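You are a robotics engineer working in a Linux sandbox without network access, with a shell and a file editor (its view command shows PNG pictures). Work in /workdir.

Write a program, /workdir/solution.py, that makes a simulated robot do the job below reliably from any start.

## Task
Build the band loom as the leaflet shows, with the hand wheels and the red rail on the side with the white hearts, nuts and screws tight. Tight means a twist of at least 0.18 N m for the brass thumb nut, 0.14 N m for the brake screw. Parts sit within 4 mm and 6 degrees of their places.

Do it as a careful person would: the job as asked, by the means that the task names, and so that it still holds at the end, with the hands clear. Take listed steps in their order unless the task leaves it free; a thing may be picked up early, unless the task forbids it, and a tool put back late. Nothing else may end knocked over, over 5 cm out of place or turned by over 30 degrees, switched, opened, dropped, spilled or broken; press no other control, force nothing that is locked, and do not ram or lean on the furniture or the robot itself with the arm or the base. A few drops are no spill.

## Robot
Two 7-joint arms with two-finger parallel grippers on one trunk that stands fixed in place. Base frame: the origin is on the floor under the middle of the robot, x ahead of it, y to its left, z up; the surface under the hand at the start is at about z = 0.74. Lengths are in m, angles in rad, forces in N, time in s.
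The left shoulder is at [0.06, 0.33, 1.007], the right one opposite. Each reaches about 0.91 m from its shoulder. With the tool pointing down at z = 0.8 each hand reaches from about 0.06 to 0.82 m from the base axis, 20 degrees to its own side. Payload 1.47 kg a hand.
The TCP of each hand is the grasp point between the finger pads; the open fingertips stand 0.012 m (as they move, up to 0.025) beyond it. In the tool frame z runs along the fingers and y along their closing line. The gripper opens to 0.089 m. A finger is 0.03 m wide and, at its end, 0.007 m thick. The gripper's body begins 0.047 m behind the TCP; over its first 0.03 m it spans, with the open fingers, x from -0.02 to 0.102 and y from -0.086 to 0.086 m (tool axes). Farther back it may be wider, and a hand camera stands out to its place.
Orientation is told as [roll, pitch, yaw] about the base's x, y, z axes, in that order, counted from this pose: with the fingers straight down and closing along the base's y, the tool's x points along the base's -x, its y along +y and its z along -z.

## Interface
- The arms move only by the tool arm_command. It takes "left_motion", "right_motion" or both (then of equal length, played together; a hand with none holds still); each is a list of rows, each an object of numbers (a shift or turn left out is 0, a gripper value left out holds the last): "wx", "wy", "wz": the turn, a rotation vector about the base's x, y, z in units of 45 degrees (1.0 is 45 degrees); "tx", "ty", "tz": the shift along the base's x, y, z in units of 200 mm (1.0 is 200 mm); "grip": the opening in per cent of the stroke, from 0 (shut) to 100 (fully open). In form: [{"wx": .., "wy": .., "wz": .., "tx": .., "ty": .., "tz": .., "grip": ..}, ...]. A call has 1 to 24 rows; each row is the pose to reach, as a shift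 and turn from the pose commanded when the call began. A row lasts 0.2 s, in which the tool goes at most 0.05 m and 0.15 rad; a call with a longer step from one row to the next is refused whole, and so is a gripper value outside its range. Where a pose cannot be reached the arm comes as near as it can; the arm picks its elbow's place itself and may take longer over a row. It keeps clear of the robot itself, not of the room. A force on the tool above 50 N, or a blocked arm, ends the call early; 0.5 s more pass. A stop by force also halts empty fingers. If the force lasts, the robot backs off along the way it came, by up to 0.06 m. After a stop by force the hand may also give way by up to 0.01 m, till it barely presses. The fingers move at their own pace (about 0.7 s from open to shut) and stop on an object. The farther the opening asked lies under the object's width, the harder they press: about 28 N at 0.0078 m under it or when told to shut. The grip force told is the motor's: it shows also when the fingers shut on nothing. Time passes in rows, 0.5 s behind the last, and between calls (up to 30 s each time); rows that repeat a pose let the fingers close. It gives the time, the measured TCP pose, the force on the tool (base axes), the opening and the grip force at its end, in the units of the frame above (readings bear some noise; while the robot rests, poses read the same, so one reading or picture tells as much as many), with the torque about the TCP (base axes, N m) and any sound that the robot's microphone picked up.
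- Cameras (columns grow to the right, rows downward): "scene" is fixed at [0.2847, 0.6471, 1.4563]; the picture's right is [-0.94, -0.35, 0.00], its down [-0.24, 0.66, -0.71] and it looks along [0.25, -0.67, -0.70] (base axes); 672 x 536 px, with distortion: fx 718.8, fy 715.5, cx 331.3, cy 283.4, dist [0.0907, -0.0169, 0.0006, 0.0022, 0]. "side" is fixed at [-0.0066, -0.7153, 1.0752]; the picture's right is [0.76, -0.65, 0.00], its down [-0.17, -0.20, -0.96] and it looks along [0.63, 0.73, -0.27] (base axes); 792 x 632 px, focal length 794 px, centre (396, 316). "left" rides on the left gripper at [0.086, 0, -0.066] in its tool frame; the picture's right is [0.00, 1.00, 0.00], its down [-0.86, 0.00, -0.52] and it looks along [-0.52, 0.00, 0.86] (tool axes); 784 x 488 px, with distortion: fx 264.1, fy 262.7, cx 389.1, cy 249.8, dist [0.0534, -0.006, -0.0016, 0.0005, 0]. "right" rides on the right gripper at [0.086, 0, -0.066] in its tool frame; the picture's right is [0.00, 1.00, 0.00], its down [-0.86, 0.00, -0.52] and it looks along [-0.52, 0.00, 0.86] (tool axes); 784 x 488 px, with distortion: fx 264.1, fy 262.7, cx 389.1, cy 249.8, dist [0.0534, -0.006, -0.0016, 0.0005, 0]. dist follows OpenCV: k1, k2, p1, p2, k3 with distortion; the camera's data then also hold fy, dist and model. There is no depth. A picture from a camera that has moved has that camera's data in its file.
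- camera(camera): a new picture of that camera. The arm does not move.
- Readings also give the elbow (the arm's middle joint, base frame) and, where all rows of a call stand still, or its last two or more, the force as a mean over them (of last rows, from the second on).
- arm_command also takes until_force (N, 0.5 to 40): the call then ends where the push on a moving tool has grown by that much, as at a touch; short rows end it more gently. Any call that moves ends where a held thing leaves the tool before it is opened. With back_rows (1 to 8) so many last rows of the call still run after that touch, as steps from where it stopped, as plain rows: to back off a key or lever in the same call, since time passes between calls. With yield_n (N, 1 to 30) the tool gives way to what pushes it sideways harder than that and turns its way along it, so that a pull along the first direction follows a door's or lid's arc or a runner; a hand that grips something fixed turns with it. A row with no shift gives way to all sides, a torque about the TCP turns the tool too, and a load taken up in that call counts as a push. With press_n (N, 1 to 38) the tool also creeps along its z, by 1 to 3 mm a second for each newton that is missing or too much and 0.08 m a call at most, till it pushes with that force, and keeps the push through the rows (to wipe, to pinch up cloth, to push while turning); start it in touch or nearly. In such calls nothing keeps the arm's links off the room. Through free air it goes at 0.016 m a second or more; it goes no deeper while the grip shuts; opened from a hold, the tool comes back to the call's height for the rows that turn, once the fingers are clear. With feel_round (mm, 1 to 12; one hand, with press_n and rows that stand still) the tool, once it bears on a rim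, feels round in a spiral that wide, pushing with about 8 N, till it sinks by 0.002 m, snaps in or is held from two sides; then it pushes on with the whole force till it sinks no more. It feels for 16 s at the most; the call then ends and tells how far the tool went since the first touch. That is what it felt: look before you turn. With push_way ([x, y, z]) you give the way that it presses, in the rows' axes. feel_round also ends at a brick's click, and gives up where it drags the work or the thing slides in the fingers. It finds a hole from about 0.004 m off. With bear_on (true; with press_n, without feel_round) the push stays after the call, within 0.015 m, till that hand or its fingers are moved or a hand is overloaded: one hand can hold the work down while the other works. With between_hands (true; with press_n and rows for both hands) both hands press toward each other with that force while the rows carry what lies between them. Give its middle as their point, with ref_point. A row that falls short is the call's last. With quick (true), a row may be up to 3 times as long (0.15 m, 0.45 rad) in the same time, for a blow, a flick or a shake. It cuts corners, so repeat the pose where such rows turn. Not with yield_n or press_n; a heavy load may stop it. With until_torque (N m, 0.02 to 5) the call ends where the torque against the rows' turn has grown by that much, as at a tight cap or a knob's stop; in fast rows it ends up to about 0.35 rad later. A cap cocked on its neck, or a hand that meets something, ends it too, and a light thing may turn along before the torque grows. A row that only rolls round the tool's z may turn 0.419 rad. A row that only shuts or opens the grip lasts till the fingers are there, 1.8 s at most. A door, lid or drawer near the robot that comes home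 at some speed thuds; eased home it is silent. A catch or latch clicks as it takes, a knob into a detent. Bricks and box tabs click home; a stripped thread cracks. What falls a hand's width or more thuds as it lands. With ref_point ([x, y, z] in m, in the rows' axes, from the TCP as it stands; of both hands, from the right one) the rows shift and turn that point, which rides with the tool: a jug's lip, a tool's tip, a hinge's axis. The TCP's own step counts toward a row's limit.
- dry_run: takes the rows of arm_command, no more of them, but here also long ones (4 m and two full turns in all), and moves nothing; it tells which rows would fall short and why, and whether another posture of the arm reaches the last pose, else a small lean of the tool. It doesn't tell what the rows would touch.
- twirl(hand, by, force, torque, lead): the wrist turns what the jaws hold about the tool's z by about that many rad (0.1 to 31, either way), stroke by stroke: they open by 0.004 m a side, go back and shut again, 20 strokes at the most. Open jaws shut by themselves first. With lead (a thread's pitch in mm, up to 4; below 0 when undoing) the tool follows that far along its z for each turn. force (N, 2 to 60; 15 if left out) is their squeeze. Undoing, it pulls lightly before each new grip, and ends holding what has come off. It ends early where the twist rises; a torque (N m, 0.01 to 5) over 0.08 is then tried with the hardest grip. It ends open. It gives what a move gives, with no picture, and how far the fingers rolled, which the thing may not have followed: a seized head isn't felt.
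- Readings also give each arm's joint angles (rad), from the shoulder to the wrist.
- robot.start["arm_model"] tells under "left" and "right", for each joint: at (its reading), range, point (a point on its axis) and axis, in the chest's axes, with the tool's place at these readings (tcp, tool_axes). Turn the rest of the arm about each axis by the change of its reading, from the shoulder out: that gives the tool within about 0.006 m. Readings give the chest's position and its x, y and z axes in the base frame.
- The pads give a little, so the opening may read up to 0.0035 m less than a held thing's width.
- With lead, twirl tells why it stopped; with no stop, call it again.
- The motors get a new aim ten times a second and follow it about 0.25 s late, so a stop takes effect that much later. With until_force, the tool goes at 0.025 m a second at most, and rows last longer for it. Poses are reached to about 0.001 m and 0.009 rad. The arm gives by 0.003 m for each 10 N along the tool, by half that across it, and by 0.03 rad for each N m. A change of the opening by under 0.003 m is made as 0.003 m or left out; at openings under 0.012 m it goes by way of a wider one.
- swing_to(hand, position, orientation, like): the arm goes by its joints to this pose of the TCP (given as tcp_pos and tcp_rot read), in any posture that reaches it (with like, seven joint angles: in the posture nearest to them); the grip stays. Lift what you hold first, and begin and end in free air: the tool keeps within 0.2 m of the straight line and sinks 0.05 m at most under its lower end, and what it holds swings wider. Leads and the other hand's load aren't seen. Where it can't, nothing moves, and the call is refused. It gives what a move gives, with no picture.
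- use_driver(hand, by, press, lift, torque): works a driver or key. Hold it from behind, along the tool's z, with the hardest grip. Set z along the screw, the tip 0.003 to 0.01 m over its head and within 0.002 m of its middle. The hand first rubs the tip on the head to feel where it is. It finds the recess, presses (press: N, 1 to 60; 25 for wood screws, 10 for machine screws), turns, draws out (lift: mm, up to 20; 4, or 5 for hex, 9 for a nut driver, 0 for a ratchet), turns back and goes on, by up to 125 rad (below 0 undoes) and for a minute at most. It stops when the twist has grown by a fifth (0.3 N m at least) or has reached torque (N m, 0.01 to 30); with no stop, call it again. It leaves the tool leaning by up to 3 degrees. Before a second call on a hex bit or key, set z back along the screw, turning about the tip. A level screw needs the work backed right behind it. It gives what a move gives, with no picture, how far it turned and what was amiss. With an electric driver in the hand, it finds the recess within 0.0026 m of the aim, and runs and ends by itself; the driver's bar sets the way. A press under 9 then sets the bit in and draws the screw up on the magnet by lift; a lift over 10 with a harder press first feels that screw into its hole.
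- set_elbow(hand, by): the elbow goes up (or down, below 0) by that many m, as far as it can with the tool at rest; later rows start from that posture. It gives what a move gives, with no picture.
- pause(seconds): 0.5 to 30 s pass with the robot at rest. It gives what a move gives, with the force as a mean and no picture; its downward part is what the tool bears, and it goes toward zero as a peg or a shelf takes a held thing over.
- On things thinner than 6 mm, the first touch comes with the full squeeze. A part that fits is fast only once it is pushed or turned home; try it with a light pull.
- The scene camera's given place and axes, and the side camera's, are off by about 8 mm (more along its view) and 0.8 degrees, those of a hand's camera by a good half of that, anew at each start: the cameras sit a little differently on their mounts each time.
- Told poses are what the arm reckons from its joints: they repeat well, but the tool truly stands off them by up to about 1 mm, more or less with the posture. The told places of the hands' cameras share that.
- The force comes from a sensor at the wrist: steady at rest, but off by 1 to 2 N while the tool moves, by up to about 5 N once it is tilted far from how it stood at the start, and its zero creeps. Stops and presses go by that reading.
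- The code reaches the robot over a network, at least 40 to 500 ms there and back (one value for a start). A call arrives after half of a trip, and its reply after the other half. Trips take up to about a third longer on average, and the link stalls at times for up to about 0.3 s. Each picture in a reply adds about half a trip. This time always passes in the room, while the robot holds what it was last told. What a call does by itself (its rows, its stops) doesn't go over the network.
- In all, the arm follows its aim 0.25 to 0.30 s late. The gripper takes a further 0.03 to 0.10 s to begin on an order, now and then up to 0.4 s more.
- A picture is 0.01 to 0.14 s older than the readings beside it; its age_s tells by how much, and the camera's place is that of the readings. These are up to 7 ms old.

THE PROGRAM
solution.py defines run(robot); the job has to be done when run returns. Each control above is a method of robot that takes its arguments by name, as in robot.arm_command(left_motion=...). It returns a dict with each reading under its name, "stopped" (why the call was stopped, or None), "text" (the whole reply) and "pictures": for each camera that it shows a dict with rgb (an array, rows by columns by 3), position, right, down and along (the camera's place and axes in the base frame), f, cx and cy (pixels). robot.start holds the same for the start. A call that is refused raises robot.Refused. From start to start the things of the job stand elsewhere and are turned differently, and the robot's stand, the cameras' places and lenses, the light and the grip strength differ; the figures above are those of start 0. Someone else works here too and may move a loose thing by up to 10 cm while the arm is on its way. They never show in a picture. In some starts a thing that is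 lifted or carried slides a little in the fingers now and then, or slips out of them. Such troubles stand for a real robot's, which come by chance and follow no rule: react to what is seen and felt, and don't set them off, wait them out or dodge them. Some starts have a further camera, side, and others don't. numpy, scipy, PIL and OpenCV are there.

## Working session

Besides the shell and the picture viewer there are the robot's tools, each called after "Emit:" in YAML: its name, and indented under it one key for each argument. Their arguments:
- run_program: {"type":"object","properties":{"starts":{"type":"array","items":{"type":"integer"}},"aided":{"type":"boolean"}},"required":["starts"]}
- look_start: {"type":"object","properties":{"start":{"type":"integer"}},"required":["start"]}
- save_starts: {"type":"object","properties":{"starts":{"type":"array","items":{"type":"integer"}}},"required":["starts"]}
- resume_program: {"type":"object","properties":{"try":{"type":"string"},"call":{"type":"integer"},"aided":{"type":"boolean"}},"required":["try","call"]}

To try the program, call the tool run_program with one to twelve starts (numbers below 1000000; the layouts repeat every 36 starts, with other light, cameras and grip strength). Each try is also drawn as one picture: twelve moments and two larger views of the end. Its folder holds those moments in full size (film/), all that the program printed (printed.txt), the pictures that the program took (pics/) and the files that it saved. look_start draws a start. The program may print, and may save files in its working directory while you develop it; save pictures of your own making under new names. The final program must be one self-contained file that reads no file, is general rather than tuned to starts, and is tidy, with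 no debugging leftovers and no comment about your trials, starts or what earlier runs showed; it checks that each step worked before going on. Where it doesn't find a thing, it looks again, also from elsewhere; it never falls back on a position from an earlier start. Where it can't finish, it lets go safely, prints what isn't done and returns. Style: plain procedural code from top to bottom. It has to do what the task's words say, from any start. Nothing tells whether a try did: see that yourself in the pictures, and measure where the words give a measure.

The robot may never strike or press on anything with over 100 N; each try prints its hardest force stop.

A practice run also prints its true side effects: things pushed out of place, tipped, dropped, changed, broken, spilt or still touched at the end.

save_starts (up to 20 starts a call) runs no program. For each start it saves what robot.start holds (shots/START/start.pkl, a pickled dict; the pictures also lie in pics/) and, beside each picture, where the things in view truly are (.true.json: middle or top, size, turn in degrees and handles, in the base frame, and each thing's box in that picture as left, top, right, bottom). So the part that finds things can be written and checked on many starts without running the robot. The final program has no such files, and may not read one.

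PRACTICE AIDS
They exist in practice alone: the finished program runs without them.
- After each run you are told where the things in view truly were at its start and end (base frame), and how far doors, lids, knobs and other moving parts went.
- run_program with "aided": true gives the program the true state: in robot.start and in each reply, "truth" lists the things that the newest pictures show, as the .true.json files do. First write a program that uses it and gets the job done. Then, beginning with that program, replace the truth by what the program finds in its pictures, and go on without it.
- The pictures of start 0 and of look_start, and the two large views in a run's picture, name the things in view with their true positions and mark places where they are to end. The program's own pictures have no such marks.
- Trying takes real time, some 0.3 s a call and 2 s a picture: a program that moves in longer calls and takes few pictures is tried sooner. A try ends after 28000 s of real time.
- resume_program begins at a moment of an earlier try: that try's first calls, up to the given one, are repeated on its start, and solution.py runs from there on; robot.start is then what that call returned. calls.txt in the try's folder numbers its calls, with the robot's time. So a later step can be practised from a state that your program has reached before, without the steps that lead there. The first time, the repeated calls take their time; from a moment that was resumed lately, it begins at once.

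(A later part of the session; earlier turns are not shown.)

```bash
cd /workdir && wc -l src/*.py && cat src/a_head.py
```

```text
  160 src/a_head.py
  179 src/b_model.py
  254 src/c_arm.py
  181 src/d_see.py
  324 src/e_find.py
  143 src/f_survey.py
  168 src/g_plan.py
  402 src/h_handle.py
  100 src/i_task.py
 1911 total
"""Builds the band loom of the leaflet with two arms and their hand cameras.

Every thing is a small solid model.  The models are found in the pictures by their colours and edges,
and the same models serve to plan grips and paths that touch nothing.  Poses are 4 x 4 matrices.
"""
import itertools

import cv2
import numpy as np
from scipy.spatial.transform import Rotation

MM = 0.001
X, Y, Z = np.eye(3)
HANDS = ("left", "right")
TABLE_Z, MAT_Z, BASE_Z, CRUISE_Z = 0.740, 0.748, 0.772, 0.822
FULL_GAP, PLAY, APPROACH, HOVER, SLACK = 0.089, 0.014, 0.055, 0.012, 0.008
PITCH, THREAD = 0.001, 0.006
SURE, LIKELY = 0.55, 0.42
TOOL_AT_ZERO = np.diag([-1.0, 1.0, -1.0])
CAMERA_AT = np.array([0.0865, 0.0, -0.0657])
CAMERA_AXES = np.array([[0.0, -0.8559, -0.5171], [1.0, 0.0, 0.0], [0.0, -0.5171, 0.8559]])

# Solids in mm: boxes (x0, x1, y0, y1, z0, z1) and drums along z (radius, z0, z1, x, y).
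# Marks on their faces: rings (radius, z, x, y) and pits (x0, x1, y0, y1, z).
# rests: the thing's own directions that may point up as it lies.  flip: a half turn about this axis doesn't show.
# footed: that half turn matters all the same, for it puts the thing on its head.
RAIL_BOXES = [(-128, 128, -9, 9, -3, 9), (-115.7, -104.3, -9, 9, -9, -3), (104.3, 115.7, -9, 9, -9, -3)]
RAIL_RINGS = [(3.7, 9, 0, 0), (3.7, -3, 0, 0)]
BEAM_DRUMS = [(19.8, -90.5, -82, 0, 0), (6, -82, 79, 0, 0), (15, -56, 56, 0, 0)]
SHAPES = {
    "base": dict(
        colour="blue", rests=[Z], flip=Z, bevel=0.1, boxes=[(-90, 90, -150, 150, -24, 0)],
        drums=[(3, 0, 90, -68, 0), (3, 0, 90, 68, 0)],
        pits=[(x - 9.4, x + 9.4, y - 16.4, y + 16.4, 0) for x in (-68, 68) for y in (-110, 110)]
        + [(x - 18.4, x + 18.4, -16.4, 16.4, 0) for x in (-59, 59)]),
    "mat": dict(colour="green", rests=[Z], flip=Z, boxes=[(-180, 180, -425, 425, -8, 0)]),
    "leaflet": dict(colour="white", rests=[0.866 * Z - 0.5 * X], boxes=[(-1, 1, -210.5, 210.5, -12, 290)]),
    "cradle": dict(colour="wood", rests=[Z], flip=Z, boxes=[(x - 9, x + 9, *rest) for x in (-68, 68) for rest in (
        (-16, 16, -18, -2), (-16, -6.3, -2, 17.7), (6.3, 16, -2, 17.7))]),
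    "heddle stand": dict(colour="wood", rests=[Z], flip=Z, boxes=[(-14, 14, -58, 58, -9, 10)]),
    "screw block": dict(colour="wood", rests=[Z], flip=Z, boxes=[(-50, 50, -15, 15, -12, 12)],
                        rings=[(3.8, 12, -30, 0), (3.8, 12, 30, 0)]),
    "notched post": dict(colour="wood", rests=[Z, -Z, X, Y], flip=Z, boxes=[
        (-16, 16, -9, 9, -34, 14), (-16, -6.6, -9, 9, 14, 34), (6.6, 16, -9, 9, 14, 34)]),
    "grooved post": dict(
        colour="wood", rests=[Z, X, Y, -Y], flip=Y, footed=True, rings=[(4, -34, 0, 9), (4, 34, 0, 9)],
        boxes=[(-16, 16, -10, 18, -34, 34), (-16, -3.7, -18, -10, -34, 34), (3.7, 16, -18, -10, -34, 34)]),
    "warp beam": dict(colour="striped", rests=[X], drums=BEAM_DRUMS + [(20, -44, 44, 0, 0)],
                      rings=[(20, z, 0, 0) for z in range(-28, 29, 8)]),
    "cloth beam": dict(colour="cream", rests=[X], drums=BEAM_DRUMS + [(15.4, -44, 44, 0, 0)]),
    "red rail": dict(colour="red", rests=[Z, -Z, Y], flip=Z, boxes=RAIL_BOXES,
                     rings=RAIL_RINGS + [(2.8, z, x, 0) for x in (-110, 110) for z in (-9, 9)]),
    "blue rail": dict(colour="blue", rests=[Z, -Z, Y], flip=Z, boxes=RAIL_BOXES, rings=RAIL_RINGS),
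    "washer": dict(colour="brown", rests=[Z, X], flip=X, bevel=0.35, drums=[(12, -4, 4, 0, 0)],
                   rings=[(3.7, -4, 0, 0), (3.7, 4, 0, 0)]),
    "nut": dict(colour="brass", rests=[Z, -Z, X], bevel=0.35, drums=[(13, -3, 7, 0, 0), (7, -7, -3, 0, 0)],
                rings=[(3.5, -7, 0, 0), (3.5, 7, 0, 0)]),
    "screw": dict(colour="grey", rests=[X, -Z, 0.914 * X + 0.407 * Z], shank=range(-14, 3, 2),
                  bevel=0.5, drums=[(13, 6, 16, 0, 0), (3, -16, 6, 0, 0)]),
    "heddle": dict(colour="orange", rests=[Z, X], flip=Z,
                   boxes=[(-2.8, 2.8, -48, 48, -45, 29), (-5.8, 5.8, -33, 33, 29, 44.5)]),
}

# Grips in mm: the closing axis, the width there, the points to grip and how far the fingertips may reach past them.
POST_POINTS = [(0, 0, -21), (0, 0, 0), (0, 0, 21)]
RAIL_POINTS = [(x, 0, 3) for x in (0, -45, 45, -70, 70, -115, 115)]
RAIL_GRIPS = [(Y, 18, RAIL_POINTS, (8, 3.5, 0)), (Z, 12, [(0, 0, 3)], (6, 0, -4))]
BEAM_POINTS = [(0, 0, -8), (0, 0, -36), (0, 0, 36)]
BEAM_END_GRIPS = [(Y, 12, [(0, 0, 74)], (6, 3)), (Z, 8.5, [(0, 0, -86.25)], (-9,))]
GRIPS = {
    "notched post": [(Y, 18, POST_POINTS, (11, 3, -5)), (X, 32, POST_POINTS, (11, 3, -5))],
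    "grooved post": [(X, 32, POST_POINTS, (11, 3)), (Y, 36, POST_POINTS, (11, 3))],
    "warp beam": [(Y, 40, BEAM_POINTS, (12, 7, 4))] + BEAM_END_GRIPS,
    "cloth beam": [(Y, 30.8, BEAM_POINTS, (12, 7, 4))] + BEAM_END_GRIPS,
    "red rail": RAIL_GRIPS,
    "blue rail": RAIL_GRIPS,
    "washer": [(Y, 24, [(0, 0, 0)], (8, 2, 0.5, -1.5, -3.5)), (Z, 8, [(0, 0, 0)], (6, 0))],
    "nut": [(Y, 26, [(0, 0, 2)], (6, 3.5, 1.5, -1, -3)), (Z, 14, [(0, 0, 0)], (7, 0))],
    "screw": [(Y, 26, [(0, 0, 11)], (8, 5, 3, 1.5, 0)), (Z, 11.8, [(0, 0, 11)], (6, 0, -5.5, -8)),
              (Y, 6, [(0, 0, -2), (0, 0, -8), (0, 0, -13)], (5, 2))],
    "heddle": [(X, 11.6, [(0, 0, 37)], (6,)), (Y, 66, [(0, 0, 37)], (6, 2, -2, -7))],
}

HOLDERS = {"warp beam": "cradle", "cloth beam": "cradle", "heddle": "heddle stand"}

# Ranges of hue in degrees, and of saturation and brightness as shares of the most.
COLOURS = {
    "blue": [(190, 245, 0.2, 1, 0.08, 1)], "green": [(95, 180, 0.12, 1, 0.08, 1)], "red": [(-25, 16, 0.3, 1, 0.12, 1)],
    "wood": [(18, 62, 0.15, 0.85, 0.15, 1)], "orange": [(14, 45, 0.35, 1, 0.12, 1)], "brown": [(0, 33, 0.15, 0.9, 0.12, 1)],
    "cream": [(15, 75, 0.03, 0.75, 0.2, 1)], "white": [(0, 360, 0, 0.3, 0.4, 1)], "striped": [(180, 430, 0, 1, 0.15, 1)],
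    "brass": [(30, 85, 0.18, 1, 0.12, 1), (0, 360, 0, 0.25, 0.72, 1)],
    "grey": [(0, 360, 0, 0.19, 0, 0.7), (180, 440, 0, 0.28, 0, 0.6), (0, 360, 0, 0.5, 0, 0.14)],
    "steel": [(0, 360, 0, 0.19, 0, 1), (180, 440, 0, 0.28, 0, 0.6), (0, 360, 0, 0.5, 0, 0.14)],
}

S = {}


class Trouble(Exception):
    """A step did not go as planned."""


class Blocked(Trouble):
    """The hand can't get to a pose."""


# ---------------------------------------------------------------- poses

def turn(axis, degrees):
    """Rotation matrices about an axis, for one angle or many."""
    return Rotation.from_rotvec(np.multiply.outer(np.radians(degrees), axis)).as_matrix()


def rotvec(R):
    return Rotation.from_matrix(R).as_rotvec()


def pose(p=(0, 0, 0), R=np.eye(3)):
    p, R = np.asarray(p, float), np.asarray(R, float)
    T = np.zeros(np.broadcast_shapes(p.shape[:-1], R.shape[:-2]) + (4, 4))
    T[..., :3, :3], T[..., :3, 3], T[..., 3, 3] = R, p, 1
    return T


def inverse(T):
    R = np.swapaxes(T[..., :3, :3], -1, -2)
    return pose(-np.einsum("...ij,...j->...i", R, T[..., :3, 3]), R)


def shifted(T, shift):
    return pose(T[..., :3, 3] + shift, T[..., :3, :3])


def nudged(T, step):
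    """The pose shifted by step[:3] and turned about its own origin by step[3:], in base axes."""
    return pose(T[:3, 3] + step[:3], Rotation.from_rotvec(step[3:]).as_matrix() @ T[:3, :3])


def step_between(A, B):
    return np.r_[B[:3, 3] - A[:3, 3], rotvec(B[:3, :3] @ A[:3, :3].T)]


def apply(T, points):
    return np.asarray(points) @ T[:3, :3].T + T[:3, 3]


def length(v):
    return np.sqrt(np.einsum("...i,...i", v, v))


def unit(v):
    return v / np.maximum(length(v), 1e-9)[..., None]


def turn_onto(a, b):
    """The shortest turn that takes one direction to another."""
    axis = np.cross(a, b)
    if length(axis) < 1e-6:
        axis = np.cross(a, np.eye(3)[np.argmin(np.abs(a))])
    return turn(unit(axis), np.degrees(np.arccos(np.clip(unit(a) @ unit(b), -1, 1))))
```

```bash
cd /workdir && cat src/g_plan.py
```

```text
# ---------------------------------------------------------------- planning grips

def grips_of(kind):
    """Tool poses in a thing's frame, the widths there, and costs that are low for a broad hold near the middle."""
    model = S["models"][kind]
    if "grips" not in model:
        across, back = (a.ravel() * MM for a in np.meshgrid(np.arange(-14.5, 15), np.arange(1.5, 25)))
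        found = []
        for axis, width, points, insets in GRIPS[kind]:
            width, reach, rows = width * MM, tip_reach(width * MM), []
            by_faces = model["round"] and axis[2] == 1
            under = width / 2 - (1.2 if by_faces else 0.5) * MM
            pads = [np.c_[across, np.full(across.shape, side * under), reach - back] for side in (-1, 1)]
            R = turn_onto(Y, axis) @ turn(Y, [0] if by_faces else np.arange(0, 360, 15))[:, None] @ turn(Z, [0, 180])
            R = R.reshape(-1, 3, 3)
            asides = (0, -0.01, 0.01, -0.02, 0.02)[:5 if by_faces else 3 if model["size"] < 0.06 else 1]
            for point, inset, aside in itertools.product(np.array(points) * MM, np.array(insets) * MM, asides):
                tools = pose(point - R @ [aside, 0, reach - inset], R)
                room = gaps(placed_boxes(hand_model(width + PLAY), tools), placed_boxes(model, np.eye(4))).min(1)
                rows += [(T, min(inside(model, apply(T, pad)).sum() for pad in pads), length(point), aside)
                         for T in tools[room > (2 if model["round"] else 4) * MM]]
            broadest = min(max(row[1] for row in rows), 250)
            found += [(T, width, 0.25 * broadest / min(area, broadest) + offset * (4 + 50 * offset) + 50 * abs(aside), aside == 0)
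                      for T, area, offset, aside in rows if area > 0.15 * broadest]
        model["grips"] = dict(zip(("tools", "widths", "costs", "centred"), map(np.array, zip(*found))))
    return model["grips"]


def variants(model, T):
    """The poses that are as good for a thing as this one."""
    if not model["round"]:
        return T @ pose(R=model["swaps"])
    level = unit(np.cross(Z, T[:3, 2])) if abs(T[2, 2]) < 0.9999 else Y
    R = np.stack([np.cross(level, T[:3, 2]), level, T[:3, 2]], 1)
    return pose(T[:3, 3], (R @ model["swaps"][:, None] @ turn(Z, np.arange(0, 360, 15))).reshape(-1, 3, 3))


def aligned(model, T, goal):
    """The pose that is as good as the goal and needs the least turn from T."""
    options = goal[:3, :3] @ model["swaps"]
    if model["round"]:
        options = [turn_onto(T[:3, 2], R[:, 2]) @ T[:3, :3] for R in options]
    return pose(goal[:3, 3], max(options, key=lambda R: np.trace(R.T @ T[:3, :3])))


def backed(T, distance):
    return shifted(T, -distance * T[..., :3, 2])


def efforts(tools, gap, rise, around):
    """For both hands, what it costs to work at each tool pose: coming along the fingers and going straight up."""
    costs = np.full((2, len(tools)), np.inf)
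    ok = np.flatnonzero((tools[:, 2, 2] < -0.38) & (np.abs(tools[:, 2, 1]) < 0.72))
    room = np.full(len(tools), 0.008)
    for back, up in ((0, 0), (APPROACH / 2, 0), (APPROACH, 0), (0, rise / 2), (0, rise)):
        if len(ok):
            room[ok] = np.minimum(room[ok], hand_room(shifted(backed(tools[ok], back), up * Z), gap, around, 0.011))
            ok = ok[room[ok] > 0.6 * MM]
    for k, hand in enumerate(HANDS):
        near = ok[length(tools[ok, :3, 3] - 0.25 * tools[ok, :3, 2] - shoulder(hand)) < 0.8]
        if len(near):
            poses = np.concatenate([tools[near], backed(tools[near], APPROACH), shifted(tools[near], rise * Z)])
            joints, reached = in_reach(hand, poses)
            reached &= arm_room(hand, joints, around) > 0.01
            joints, reached = joints.reshape(3, -1, 7), reached.reshape(3, -1).all(0)
            strain = 0.02 * joints[0, :, 6] ** 2 + 0.1 * joints[0, :, 4] ** 2 + 2 * np.maximum(0.9 - joints[..., 3].min(0), 0)
            slant = 2.5 * (1 + tools[near, 2, 2]) + 1.5 * np.abs(tools[near, 2, 1])
            costs[k, near] = np.where(reached, strain + slant + 120 * (0.008 - room[near]), np.inf)
        for T in (T for failed, T in S["failed"] if failed == hand):
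            costs[k] += 1.5 * (length(tools[:, :3, 3] - T[:3, 3]) < 0.02) * (
                np.einsum("nij,ij->n", tools[:, :3, :3], T[:3, :3]) > 2.8)
    return costs


def holds(kind, spot, around, grips, wanted, play, leans=(0,)):
    """For both hands and each wanted grip: the least cost and the tool pose of holding a thing at a spot.

    A thing may lean about its x in the closing fingers, at a cost.
    """
    poses = np.array([variants(S["models"][kind], spot_pose(spot) @ pose(R=turn(X, lean))) for lean in leans])
    tools = poses.reshape(-1, 1, 4, 4) @ grips["tools"]
    costs = np.full((2,) + tools.shape[:2], np.inf)
    for width in np.unique(grips["widths"][wanted]):
        some = wanted & (grips["widths"] == width)
        costs[:, :, some] = efforts(tools[:, some].reshape(-1, 4, 4), width + play, spot["depth"] + HOVER,
                                    around).reshape(2, len(tools), -1)
    costs += np.repeat(np.abs(leans) / 12, poses.shape[1])[:, None]
    return costs.min(1), tools[costs.argmin(1), np.arange(len(wanted))]


def make_spot(on, at, depth=0, **details):
    """A place for a part, given in the frame of the thing it is on; depth is how far the part goes down into it."""
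    return dict(on=on, at=at, depth=depth, **details)


def spot_pose(spot):
    return spot["on"]["pose"] @ spot["at"]


def depth_of(thing):
    """How far a thing has to rise to be free of what it may be in or on."""
    return max([0.018] + [seat["depth"] for seat in empty_seats(thing["kind"])
                          if length(spot_pose(seat)[:2, 3] - thing["pose"][:2, 3]) < 0.01])


def stopovers(thing, around):
    """Free places where a thing can be put down to be gripped anew or by the other hand."""
    model, mat = S["models"][thing["kind"]], every("mat")[0]
    x, y = np.meshgrid(np.arange(-0.15, 0.151, 0.015), np.arange(-0.39, 0.391, 0.015))
    points = np.c_[x.ravel(), y.ravel(), np.zeros(x.size)]
    frames = mat["pose"] @ pose(points + 0.03 * Z)
    room = gaps((frames, np.tile([1e-3, 1e-3, 0.03], (len(points), 1))), around, 0.08)
    reach = np.max([length(frames[:, :2, 3] - shoulder(hand)[:2]) for hand in HANDS], 0)
    worth, spots = np.minimum(room, 0.065) - 0.15 * np.abs(reach - 0.58), []
    for _ in range(3):
        point = points[np.argmax(np.where(room > min(model["radius"], 0.025) + 0.008, worth, -9))]
        worth = worth - 0.05 * (length(points - point) < 0.12)
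        for up in model["rests"]:
            R = turn(Z, np.arange(0, 360, 45)) @ turn_onto(up, Z)
            spots += [make_spot(mat, pose(point + lowest(model, r) * Z, r @ flip))
                      for r in R[distinct(model, R, 10)] for flip in model["flips"][:1 + model["footed"]]]
    return [spot for spot in spots if gaps(placed_boxes(model, spot_pose(spot)), around).min() > 0.01
            and covers("mat", apply(spot_pose(spot), model["body"]), -0.01).all()]


def cradle_spots(thing, around):
    """A rail is rolled over by way of a free cradle, in whose slots it rests on one of its long edges."""
    model, mat, spots = S["models"][thing["kind"]], every("mat")[0], []
    for cradle, side, (roll, edge) in itertools.product(every("cradle"), (-1, 1), ((45, -3), (135, 9))):
        R = turn(X, side * roll)
        T = cradle["pose"] @ pose(MM * (11.4 * Z - R @ [0, -9 * side, edge]), R)
        if "rail" in thing["kind"] and gaps(placed_boxes(model, shifted(T, 0.012 * Z)), around).min() > 0:
            spots.append(make_spot(mat, inverse(mat["pose"]) @ T))
    return spots


def route(thing, goal, hops, play):
    """The cheapest way of a thing to its goal in so many moves at the most: its cost and its first move."""
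    kind, around, grips = thing["kind"], obstacles([thing]), grips_of(thing["kind"])
    wanted = grips["centred"] | (play < PLAY)
    spots = [goal, make_spot(thing, np.eye(4), depth_of(thing))]
    options = [holds(kind, goal, around, grips, wanted, play),
               holds(kind, spots[1], around, grips, wanted, play, (0, -10, 10, -18, 18) if "rail" in kind else (0,))]
    wanted = (grips["centred"] & (hops > 2)) | np.isfinite(options[0][0]).any(0) | np.isfinite(options[1][0]).any(0)
    if hops > 1 and np.isfinite(options[1][0]).any():
        spots += stopovers(thing, around) + cradle_spots(thing, around)
        options += [holds(kind, spot, around, grips, wanted, play) for spot in spots[2:]]
    costs = np.array([option[0] + grips["costs"] / 2 for option in options])
    moves = np.array([(costs + leaving).min((1, 2)) for leaving in costs]) + 1.2
    moves[:, 1] = np.inf
    remaining = np.r_[0, np.full(len(spots) - 1, np.inf)]
    for _ in range(hops - 1):
        remaining = np.minimum(remaining, (moves + remaining).min(1))
    stop = np.argmin(moves[1] + remaining)
    k, g = np.unravel_index(np.argmin(costs[1] + costs[stop]), costs.shape[1:])
    return dict(cost=moves[1, stop] + remaining[stop], thing=thing, spot=spots[stop], hand=HANDS[k], play=play,
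                grip=grips["tools"][g], width=grips["widths"][g], take=options[1][1][k, g], put=options[stop][1][k, g])


def plan(things, goal):
    """The next move for one of the things, the one that gets to the goal most easily if any gets there at once."""
    best = min((route(thing, goal, 1, PLAY) for thing in things), key=lambda way: way["cost"])
    for thing, (hops, play, good) in itertools.product(things, ((2, PLAY, 3.3), (6, PLAY / 2, 9))):
        if best["cost"] > (good if thing is things[0] else 99):
            best = min(best, route(thing, goal, hops, play), key=lambda way: way["cost"])
    return best
```

```bash
cd /workdir && cat src/h_handle.py
```

```text
# ---------------------------------------------------------------- keeping track

def seated():
    return [seat["part"] for seat in S["seats"] if seat["part"]]


def claim(thing):
    """Notes the seat in which a thing sits, or on whose thread it stands."""
    model = S["models"][thing["kind"]]
    for seat in empty_seats(thing["kind"]):
        goal = spot_pose(seat)
        x, y, z = thing["pose"][:3, 3] - goal[:3, 3]
        z -= np.clip(z, -THREAD * bool(seat["torque"]), 0)
        angle = angles_to(model, thing["pose"][:3, :3], goal[None, :3, :3])[0]
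        leeway = 3 if seat["turned"] > 6 else 1
        if length(np.array([x, y, z])) < 3 * MM * leeway and angle < np.clip(0.2 / model["radius"], 1.5, 8) * leeway:
            seat["part"] = thing


def covered(thing):
    """Whether a part lies on this one, or did when it was last seen."""
    boxes = placed_boxes(S["models"][thing["kind"]], shifted(thing["pose"], 0.01 * Z))
    parts = [(part["kind"], part["pose"]) for part in seated()] + [(part["kind"], part["last"]) for part in lost(S["things"])]
    return any(gaps(boxes, placed_boxes(S["models"][kind], T)).min() < -2 * MM
               for kind, T in parts if T[2, 3] > thing["pose"][2, 3] + 5 * MM)


def loose(things):
    return [thing for thing in things if not any(thing is part for part in seated())]


def shift_loom(T):
    """Gives the base a new pose, and with it the parts in their seats."""
    base = every("base")[0]
    back, base["pose"] = inverse(base["pose"]), levelled(T, BASE_Z)
    for part in seated():
        part["pose"] = base["pose"] @ back @ part["pose"]


def refit(thing, views, others):
    """Fits a resting thing anew in close views; gives how well and how fully it shows there, and its pose."""
    kind = thing["kind"]
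    flat = laid_flat(S["models"][kind], thing["pose"])
    give = 0.002 if flat is not None and length(step_between(flat, thing["pose"])[3:]) < 0.02 else 0.02
    T = fit_pose(kind, thing["pose"], views, others, (6, 4, 3, 2, 1.5, 1.5), (0.002, 0.002, give / 20, give, give, 0.05))
    return *agreement(kind, T, views, others), T


def follow_loom(views, held=()):
    """Measures the base anew, for the work may have dragged it; tells how well it shows."""
    base, fits = every("base")[0], []
    model, others, start = S["models"]["base"], known([base]) + list(held), base["pose"]
    x, y, angle = (a.ravel() for a in np.meshgrid(np.arange(-24, 25, 2), np.arange(-24, 25, 2), np.arange(-6, 7)))
    tries, scores = start @ pose(np.c_[x, y, 0 * x] * MM, turn(Z, angle)), np.zeros(len(x))
    for view in views:
        edges = shown_edges(model, start, view, others)[::2]
        if len(edges):
            scores += len(edges) * outline_match(model, tries, prepared(view, "blue", ()), 2 * MM, edges)[1]
    for T, bonus in ((start, 0.03), (tries[np.argmax(scores)], 0)):
        shift_loom(T)
        score, count, T = refit(base, views, others)
        fits.append((score * (count > 0.05) + bonus, T))
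    score, T = max(fits, key=lambda fit: fit[0])
    log("loom", np.round([fit[0] for fit in fits], 2), (step_between(start, T) * 1000)[[0, 1, 5]].round(1))
    shift_loom(T if score > SURE else start)
    return score


def lose(thing):
    """Notes that a thing is not known to be where it was."""
    thing.update(last=thing["pose"], pose=None)
    for seat in S["seats"]:
        if seat["part"] is thing:
            seat["part"] = None


def check_round(views, things):
    """Makes sure that those of the things that are near by are where they were."""
    missing = []
    for thing in things:
        near = [view for view in views if length(view["camera"][:3, 3] - thing["pose"][:3, 3]) < 0.32]
        if near and thing["kind"] not in ("mat", "leaflet", "base"):
            score, count, T = refit(thing, near, known([thing]))
            moved = len(near) > 1 and length(T[:3, 3] - thing["pose"][:3, 3]) > (3 + thing.get("doubts", 0)) * MM
            log("   round", thing["kind"], round(score, 2), round(count, 2), (step_between(thing["pose"], T) * 1000).round(1)) if count > 0.5 and score < 0.45 or len(views) > 1 and not loose([thing]) else None
            if count > 0.5 and (moved or score < 0.28 - 0.14 * thing.get("doubts", 0)):
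                missing.append(thing)
    for thing in missing:
        lose(thing)
    if missing:
        raise Trouble(f"the {missing[0]['kind']} does not show where it was")


def find_again(thing):
    """Looks for a thing at its last place, then round it, then everywhere."""
    last = thing["last"][:3, 3].copy()
    views = look_closer(last, 3, 0.2 + S["models"][thing["kind"]]["size"] / 3)
    find([thing], views, last, 0.012, 0.45 - 0.05 * thing.get("doubts", 0), True)
    if thing["pose"] is None and not seek([thing], views, last, 0.14):
        if thing["kind"] not in GRIPS:
            S["things"] = [other for other in S["things"] if other is not thing]
            return
        seek_everywhere([thing], views, 1)
    stayed = length(thing["pose"][:3, 3] - thing["last"][:3, 3]) < 4 * MM
    thing.update(doubts=thing.get("doubts", 0) + 1 if stayed else 0, views=None)
    claim(thing)
    log("found again", thing["kind"], desc(thing["pose"]), round(thing["merit"], 2), stayed, "loose" if loose([thing]) else "seated")


def check_loom():
    """Looks at the loom from several sides, follows it if it was moved, and checks the parts that could have left it."""
    base = every("base")[0]
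    views = look_closer(on_base(0, 0, 20), 3, 0.24)
    if follow_loom(views) < SURE:
        things, S["things"] = S["things"], [thing for thing in S["things"] if thing["kind"] == "mat"]
        fits = [c for c in candidates("base", views, base["pose"][:3, 3], 0.13, False, 2) if c["merit"] > 0.25]
        S["things"] = things
        if fits:
            shift_loom(aligned(S["models"]["base"], base["pose"], max(fits, key=lambda c: c["merit"])["pose"]))
            follow_loom(views)
    parts = [seat["part"] for seat in S["seats"] if seat["part"] and not (seat["torque"] and seat["tight"])]
    check_round(views, [part for part in parts if not covered(part)])


def locate(spot, view, held=()):
    """Measures in a picture what a spot is on; tells whether that shows."""
    under = spot["on"]
    if under["kind"] == "mat":
        return True
    if follow_loom([view], held) < SURE and under["kind"] == "base":
        return False
    if under["kind"] != "base":
        score, _, T = refit(under, [view], known([under]) + list(held))
        log("ref", round(score, 2), (step_between(under["pose"], T) * 1000).round(1))
        if score < LIKELY:
            return False
        under["pose"] = T
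    return True


# ---------------------------------------------------------------- picking up and setting down

def reach_in(hand, tool):
    """Goes the last stretch along the fingers; tells whether they got there without meeting anything."""
    rows = [backed(tool, d * MM) for d in (10, 7.5, 5, 2.5, 0)]
    stopped = move(hand, backed(tool, 0.04), rest=1) or move(hand, rows, until_force=4)
    return not stopped or length(step_between(tool, tool_pose(hand))[:3]) < 3 * MM


def back_off(hand, gap):
    grip(hand, gap)
    move(hand, backed(tool_pose(hand), APPROACH), pace=0.4, rest=1)


def pick_up(way):
    """Looks at the part from close by, grips it and lifts it."""
    hand, thing, gap = way["hand"], way["thing"], way["width"] + way["play"]
    travel(hand, backed(way["take"], APPROACH), gap)
    view = take_view(hand)
    score, _, T = refit(thing, [view], known([thing]))
    step = step_between(thing["pose"], T)
    log("pick", thing["kind"], round(score, 2), (step * 1000).round(1), desc(T))
    if score < 0.48 - 0.12 * thing.get("doubts", 0) or length(step[:3]) > 5 * MM * (1 + thing.get("doubts", 0)):
        lose(thing)
        raise Trouble(f"the {thing['kind']} does not show where it was")
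    tool, thing["pose"] = T @ inverse(thing["pose"]) @ way["take"], T
    check_round([view], loose(known([thing])))
    depth, reached = depth_of(thing), reach_in(hand, tool)
    if reached:
        grip(hand, 0)
    lose(thing)
    if not reached or not -2.8 * MM < finger_gap(hand) - way["width"] < 1.2 * MM:
        S["failed"].append((hand, way["take"]))
        back_off(hand, gap)
        raise Trouble(f"the {thing['kind']} was not gripped as planned")
    off = apply(inverse(tool_pose(hand)), tool[:3, 3]) * [1, 0, 1]
    thing.update(in_hand=pose(off) @ inverse(way["grip"]), width=finger_gap(hand), doubts=0)
    S["held"][hand] = thing
    if move(hand, shifted(tool_pose(hand), Z * (depth + HOVER)), pace=0.3, until_force=7):
        let_go(hand, gap)
        lose(thing)
        raise Trouble(f"the {thing['kind']} could not be lifted")


def see_in_hand(hand, view, doubt=0.1):
    """Measures how the part sits between the fingers; a slide has to fit better than no slide by the doubt."""
    thing, tool, others = S["held"][hand], view["tool"], known()
    kind, start, view = thing["kind"], view["tool"] @ thing["in_hand"], dict(view, gap=view["gap"] + 3 * MM)
    model, level = S["models"][kind], unit(np.cross(tool[:3, 1], Z))
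    axes = np.stack([level, tool[:3, 1], np.cross(level, tool[:3, 1])], 1)
    pad = pose(apply(tool, Z * (tip_reach(thing["width"]) - 6 * MM)), axes)
    expected = len(shown_edges(model, start, view, others))

    def fit(shift, angle, spread, doubt):
        guess = pad @ pose(np.array(shift) * MM, turn(Y, angle)) @ inverse(pad) @ start
        T = fit_pose(kind, guess, [view], others, (5, 4, 3, 2), (7e-4, 1e-3, spread[0], 0.003, spread[1], 0.003), axes)
        aside, across, rise, _, angle, _ = step_between(np.eye(4), inverse(pad) @ T @ inverse(start) @ pad)
        shown = min(len(shown_edges(model, T, view, others)) / max(expected, 1), 1)
        cost = doubt * (2 if -rise < 2 * MM and abs(angle) < 0.1 else 1) + 15 * abs(aside) + max(-4 * rise, 30 * rise)
        return agreement(kind, T, [view], others)[0] * shown - cost - 0.35 * abs(angle), across / MM, T

    fits = [fit((aside, across, 0), 0, (15e-5, 0.002), 0) for aside in (-1.5, 0, 1.5) for across in (-1.5, 0, 1.5)]
    across = max(fits, key=lambda fit: fit[0])[1]
    fits += [fit((0, across, -drop), angle, (0.004, 0.04), doubt)
             for drop in (-3, 0, 3, 6, 10, 15) for angle in (0, -6, 6, -13, 13, -22, 22)]
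    worth, _, T = max(fits, key=lambda fit: fit[0])
    log("in hand", *[f"{f[0]:.2f} {(step_between(np.eye(4), inverse(pad) @ f[2] @ inverse(start) @ pad) * 1000)[[0, 1, 2, 4]].round(1)}" for f in (max(fits[:9], key=lambda fit: fit[0]), max(fits[9:], key=lambda fit: fit[0]))], "SLID" * bool(worth > max(f[0] for f in fits[:9])))
    if worth > 0.22:
        thing["in_hand"] = inverse(tool) @ T
    return worth


def line_up(way, doubt):
    """Holds the part over its spot and measures both in one picture; gives the tool pose that seats it."""
    hand, thing, spot, tool = way["hand"], way["thing"], way["spot"], way["put"]
    model, checked = S["models"][thing["kind"]], False
    for _ in range(5):
        tool = aligned(model, tool @ thing["in_hand"], spot_pose(spot)) @ inverse(thing["in_hand"])
        if length(step_between(tool, way["put"]) * np.repeat([1, 0.05], 3)) > 5 * MM and np.isinf(efforts(
                tool[None], way["width"] + PLAY / 2, spot["depth"], obstacles())[HANDS.index(hand), 0]):
            raise Trouble(f"the {thing['kind']} has slid too far in the fingers")
        travel(hand, shifted(tool, Z * (spot["depth"] + HOVER)))
        view = take_view(hand)
        see_in_hand(hand, view, doubt)
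        if not locate(spot, view, [dict(thing, pose=view["tool"] @ thing["in_hand"])]) and not checked:
            check_loom()
            checked = True
            continue
        better = aligned(model, tool @ thing["in_hand"], spot_pose(spot)) @ inverse(thing["in_hand"])
        step = step_between(tool, better)
        if length(step[:3]) < 4 * MM and length(step[3:]) < 0.07:
            return better
    raise Trouble(f"the {thing['kind']} could not be lined up")


def sink(hand, goal, level=np.inf):
    """Lowers the tool gently onto a pose till it bears; below the level, it makes sure that it didn't just graze."""
    while True:
        rises = np.arange(tool_pose(hand)[2, 3] - goal[2, 3], 0, -1.25 * MM)[1:]
        stopped = move(hand, shifted(goal, np.outer(np.r_[rises, 0], Z)), until_force=4)
        if not stopped or tool_pose(hand)[2, 3] > level - 0.7 * MM:
            return
        level = tool_pose(hand)[2, 3]


def lower(hand, tool, depth, patience):
    """Lowers the part into its seat; tells how much too high it ends.

    Where it meets a rim, it is lifted a little and tried at the likeliest place that has not failed yet,
    and rather on the side to which the rim pushes it.
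    """
    across = unit(tool[:3, 1] * [1, 1, 0])
    grid = np.stack(np.meshgrid(np.arange(-16, 17), np.arange(-12, 13)), 2) * 0.2
    prior, shifts = np.exp(-length(grid / [0.8, 0.6])), MM * grid @ [np.cross(Z, across), across]
    aim, lift, level, tries, unloaded = tool, depth + HOVER, np.inf, 0, contact_force(hand)
    while True:
        move(hand, [pose([*tool_pose(hand)[:2, 3], tool[2, 3] + lift], tool[:3, :3]), shifted(aim, lift * Z)], rest=1)
        sink(hand, shifted(aim, -5 * MM * Z), tool[2, 3] + level)
        here, push = tool_pose(hand)[:3, 3], (contact_force(hand) - unloaded)[:2]
        left, tries = here[2] - tool[2, 3], tries - 1
        log("left", round(left * 1000, 1), "aim, at", (np.array([np.cross(Z, across), across]) @ np.c_[aim[:3, 3] - tool[:3, 3], here - tool[:3, 3]] * 1000).T.ravel().round(1), "push", (np.array([np.cross(Z, across), across])[:, :2] @ push).round(1))
        if left < level - 3 * MM:
            level, aims, chances, tries = left, shifted(aim, shifts), prior, 6 if left < SLACK else patience
        if left < 2 * MM or not tries:
            return left
        away = aims[..., :2, 3] - here[:2]
        chances = chances * (1 - 0.85 * np.exp(-(length(away) / (0.55 * MM)) ** 4))
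        chances = chances * (1 - 0.3 * np.exp(-(length(aims[..., :2, 3] - aim[:2, 3]) / (0.4 * MM)) ** 2))
        chances = chances * np.exp(np.clip(length(push) - 1.2, 0, 1) * np.tanh(away @ unit(push) / (0.5 * MM)))
        aim, lift = aims.reshape(-1, 4, 4)[np.argmax(cv2.GaussianBlur(chances, (0, 0), 2))], left + 2.5 * MM


def let_go(hand, gap):
    thing = S["held"][hand]
    thing["pose"], S["held"][hand] = tool_pose(hand) @ thing["in_hand"], None
    back_off(hand, gap)


def set_down(way):
    """Sets the held part in its spot, lets go, and sees that it stays there.

    A toppled post that will not enter its pit is taken to be on its head.
    """
    hand, thing, spot, left = way["hand"], way["thing"], way["spot"], 0
    for doubt in (0.1, 0.03):
        tool = line_up(way, doubt)
        if spot["depth"]:
            left = lower(hand, tool, spot["depth"], 10 if thing.get("toppled") else 32)
        else:
            sink(hand, shifted(tool, -0.015 * Z))
        if left < SLACK:
            break
        move(hand, shifted(tool_pose(hand), Z * (spot["depth"] + HOVER - left)), pace=0.2)
    else:
        if thing.get("toppled") and left < 0.02:
            thing["in_hand"] = thing["in_hand"] @ pose(R=turn(Y, 180))
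        raise Trouble(f"the {thing['kind']} did not go in")
    let_go(hand, way["width"] + way["play"])
    view = take_view(hand)
    shown = locate(spot, view, [thing])
    thing["pose"] = aligned(S["models"][thing["kind"]], thing["pose"], spot_pose(spot))
    score, _, T = refit(thing, [view], known([thing]))
    step = step_between(thing["pose"], T)
    log("placed", round(score, 2), (step * 1000).round(1))
    if "torque" in spot:
        spot.update(tight=not spot["torque"], turned=0)
    if not shown or left > 3 * MM or score < 0.35 or length(step[:3]) > 2.5 * MM or length(step[3:]) > 0.08:
        lose(thing)
        raise Trouble(f"the {thing['kind']} needs a second look")
    if spot["on"]["kind"] == "mat" or "rail" in thing["kind"]:
        thing["pose"] = T
    claim(thing)
    check_round([view], loose(known([thing])))


def put_aside(hand):
    """Sets the held part down on the mat or back in its holder; failing that, on what is under it."""
    thing, mat, around = S["held"][hand], every("mat")[0], obstacles()
    see_in_hand(hand, take_view(hand))
    grips = dict(tools=inverse(thing["in_hand"])[None], widths=np.array([thing["width"]]))
    spots = stopovers(thing, around)
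    if thing["kind"] in HOLDERS and any(length(holder["pose"][:2, 3] - thing["last"][:2, 3]) < 0.01
                                        for holder in every(HOLDERS[thing["kind"]])):
        spots.append(make_spot(mat, inverse(mat["pose"]) @ thing["last"], 0.018))
    ways = []
    for spot in spots:
        costs, tools = (a[HANDS.index(hand), 0] for a in holds(thing["kind"], spot, around, grips, np.array([True]), PLAY / 2))
        ways.append(dict(cost=costs + 3 * length(tools[:3, 3] - tool_pose(hand)[:3, 3]) - 100 * spot["depth"], hand=hand,
                         thing=thing, spot=spot, put=tools, width=thing["width"], play=PLAY / 2))
    ways.sort(key=lambda way: way["cost"])
    for way in [way for way in ways if way["cost"] < 99][:2]:
        try:
            return set_down(way)
        except Trouble:
            if not S["held"][hand]:
                raise
    if ways:
        travel(hand, pose([*spot_pose(ways[0]["spot"])[:2, 3], max(tool_pose(hand)[2, 3], 0.87)], tool_pose(hand)[:3, :3]))
    let_down(hand)


def let_down(hand):
    """Lowers the held part till it bears on whatever is under it, and lets go."""
    thing = S["held"][hand]
    sink(hand, shifted(tool_pose(hand), Z * (TABLE_Z - tool_pose(hand)[2, 3])))
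    let_go(hand, thing["width"] + PLAY)
    lose(thing)


def fasten(seat):
    """Grips a nut or screw that stands on its thread from above, and turns it till it is tight."""
    thing, kind = seat["part"], seat["kind"]
    radius, underside = S["models"][kind]["drums"][0, :2]
    gap, rise = 2 * radius + PLAY, underside + 2 * MM + tip_reach(2 * radius) - THREAD
    tools = pose(spot_pose(seat)[:3, 3] + rise * Z, turn(Z, np.arange(0, 360, 15)) @ TOOL_AT_ZERO)
    costs = efforts(tools, gap, HOVER, obstacles([thing]))
    k, g = np.unravel_index(np.argmin(costs), costs.shape)
    if np.isinf(costs[k, g]):
        raise Blocked(f"the {kind} can't be reached from above")
    hand = HANDS[k]
    travel(hand, backed(tools[g], APPROACH), gap)
    on_thread(seat, take_view(hand))
    home, stopped = pose(spot_pose(seat)[:3, 3] + rise * Z, tools[g, :3, :3]), None
    if not reach_in(hand, backed(home, THREAD - thread_run(seat))):
        stopped = "the fingers met something"
        S["failed"].append((hand, tools[g]))
    for _ in range(0 if stopped else 4):
        reply = command("twirl", hand=hand, by=15, lead=PITCH / MM, torque=seat["torque"])
        stopped, seat["turned"] = reply["stopped"], seat["turned"] + abs(reply["fingers rolled"])
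        if stopped:
            break
        if tool_pose(hand)[2, 3] < home[2, 3] + 0.5 * MM:
            move(hand, backed(tool_pose(hand), 2.5 * MM))
    back_off(hand, gap)
    log("turned", seat["turned"])
    drop = on_thread(seat, take_view(hand))
    if "torque" not in str(stopped) or max(drop, thread_run(seat)) < 0.75 * THREAD:
        lose(thing)
        raise Trouble(f"the {kind} is not tight: {stopped}")
    seat["tight"], thing["pose"] = True, aligned(S["models"][kind], thing["pose"], shifted(spot_pose(seat), -THREAD * Z))


def thread_run(seat):
    """How far the turns made so far should have taken a nut or screw down its thread."""
    return min(seat["turned"] * PITCH / (2 * np.pi), THREAD)


def on_thread(seat, view):
    """Makes sure that a nut or screw is on its thread, and measures how far down it is."""
    thing, kind = seat["part"], seat["kind"]
    shown, axis, others = locate(seat, view), spot_pose(seat), known([thing])
    fits = [fit_pose(kind, shifted(axis, -drop * Z), [view], others, (4, 3, 2, 1.5, 1.5), (4e-4, 4e-4, 0.004, 0.01, 0.01, 1e-4))
            for drop in np.arange(0, 1.1 * THREAD, THREAD / 2)]
    score, T = max(((agreement(kind, T, [view], others)[0], T) for T in fits), key=lambda fit: fit[0])
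    log("on thread", round(score, 2), (step_between(axis, T) * 1000).round(1), desc(T))
    thing["pose"] = shifted(axis, -thread_run(seat) * Z)
    if score * (shown or thing.get("doubts", 0) > 0) < 0.3 - 0.1 * thing.get("doubts", 0):
        lose(thing)
        raise Trouble(f"the {kind} does not show on its thread")
    return axis[2, 3] - T[2, 3]
```

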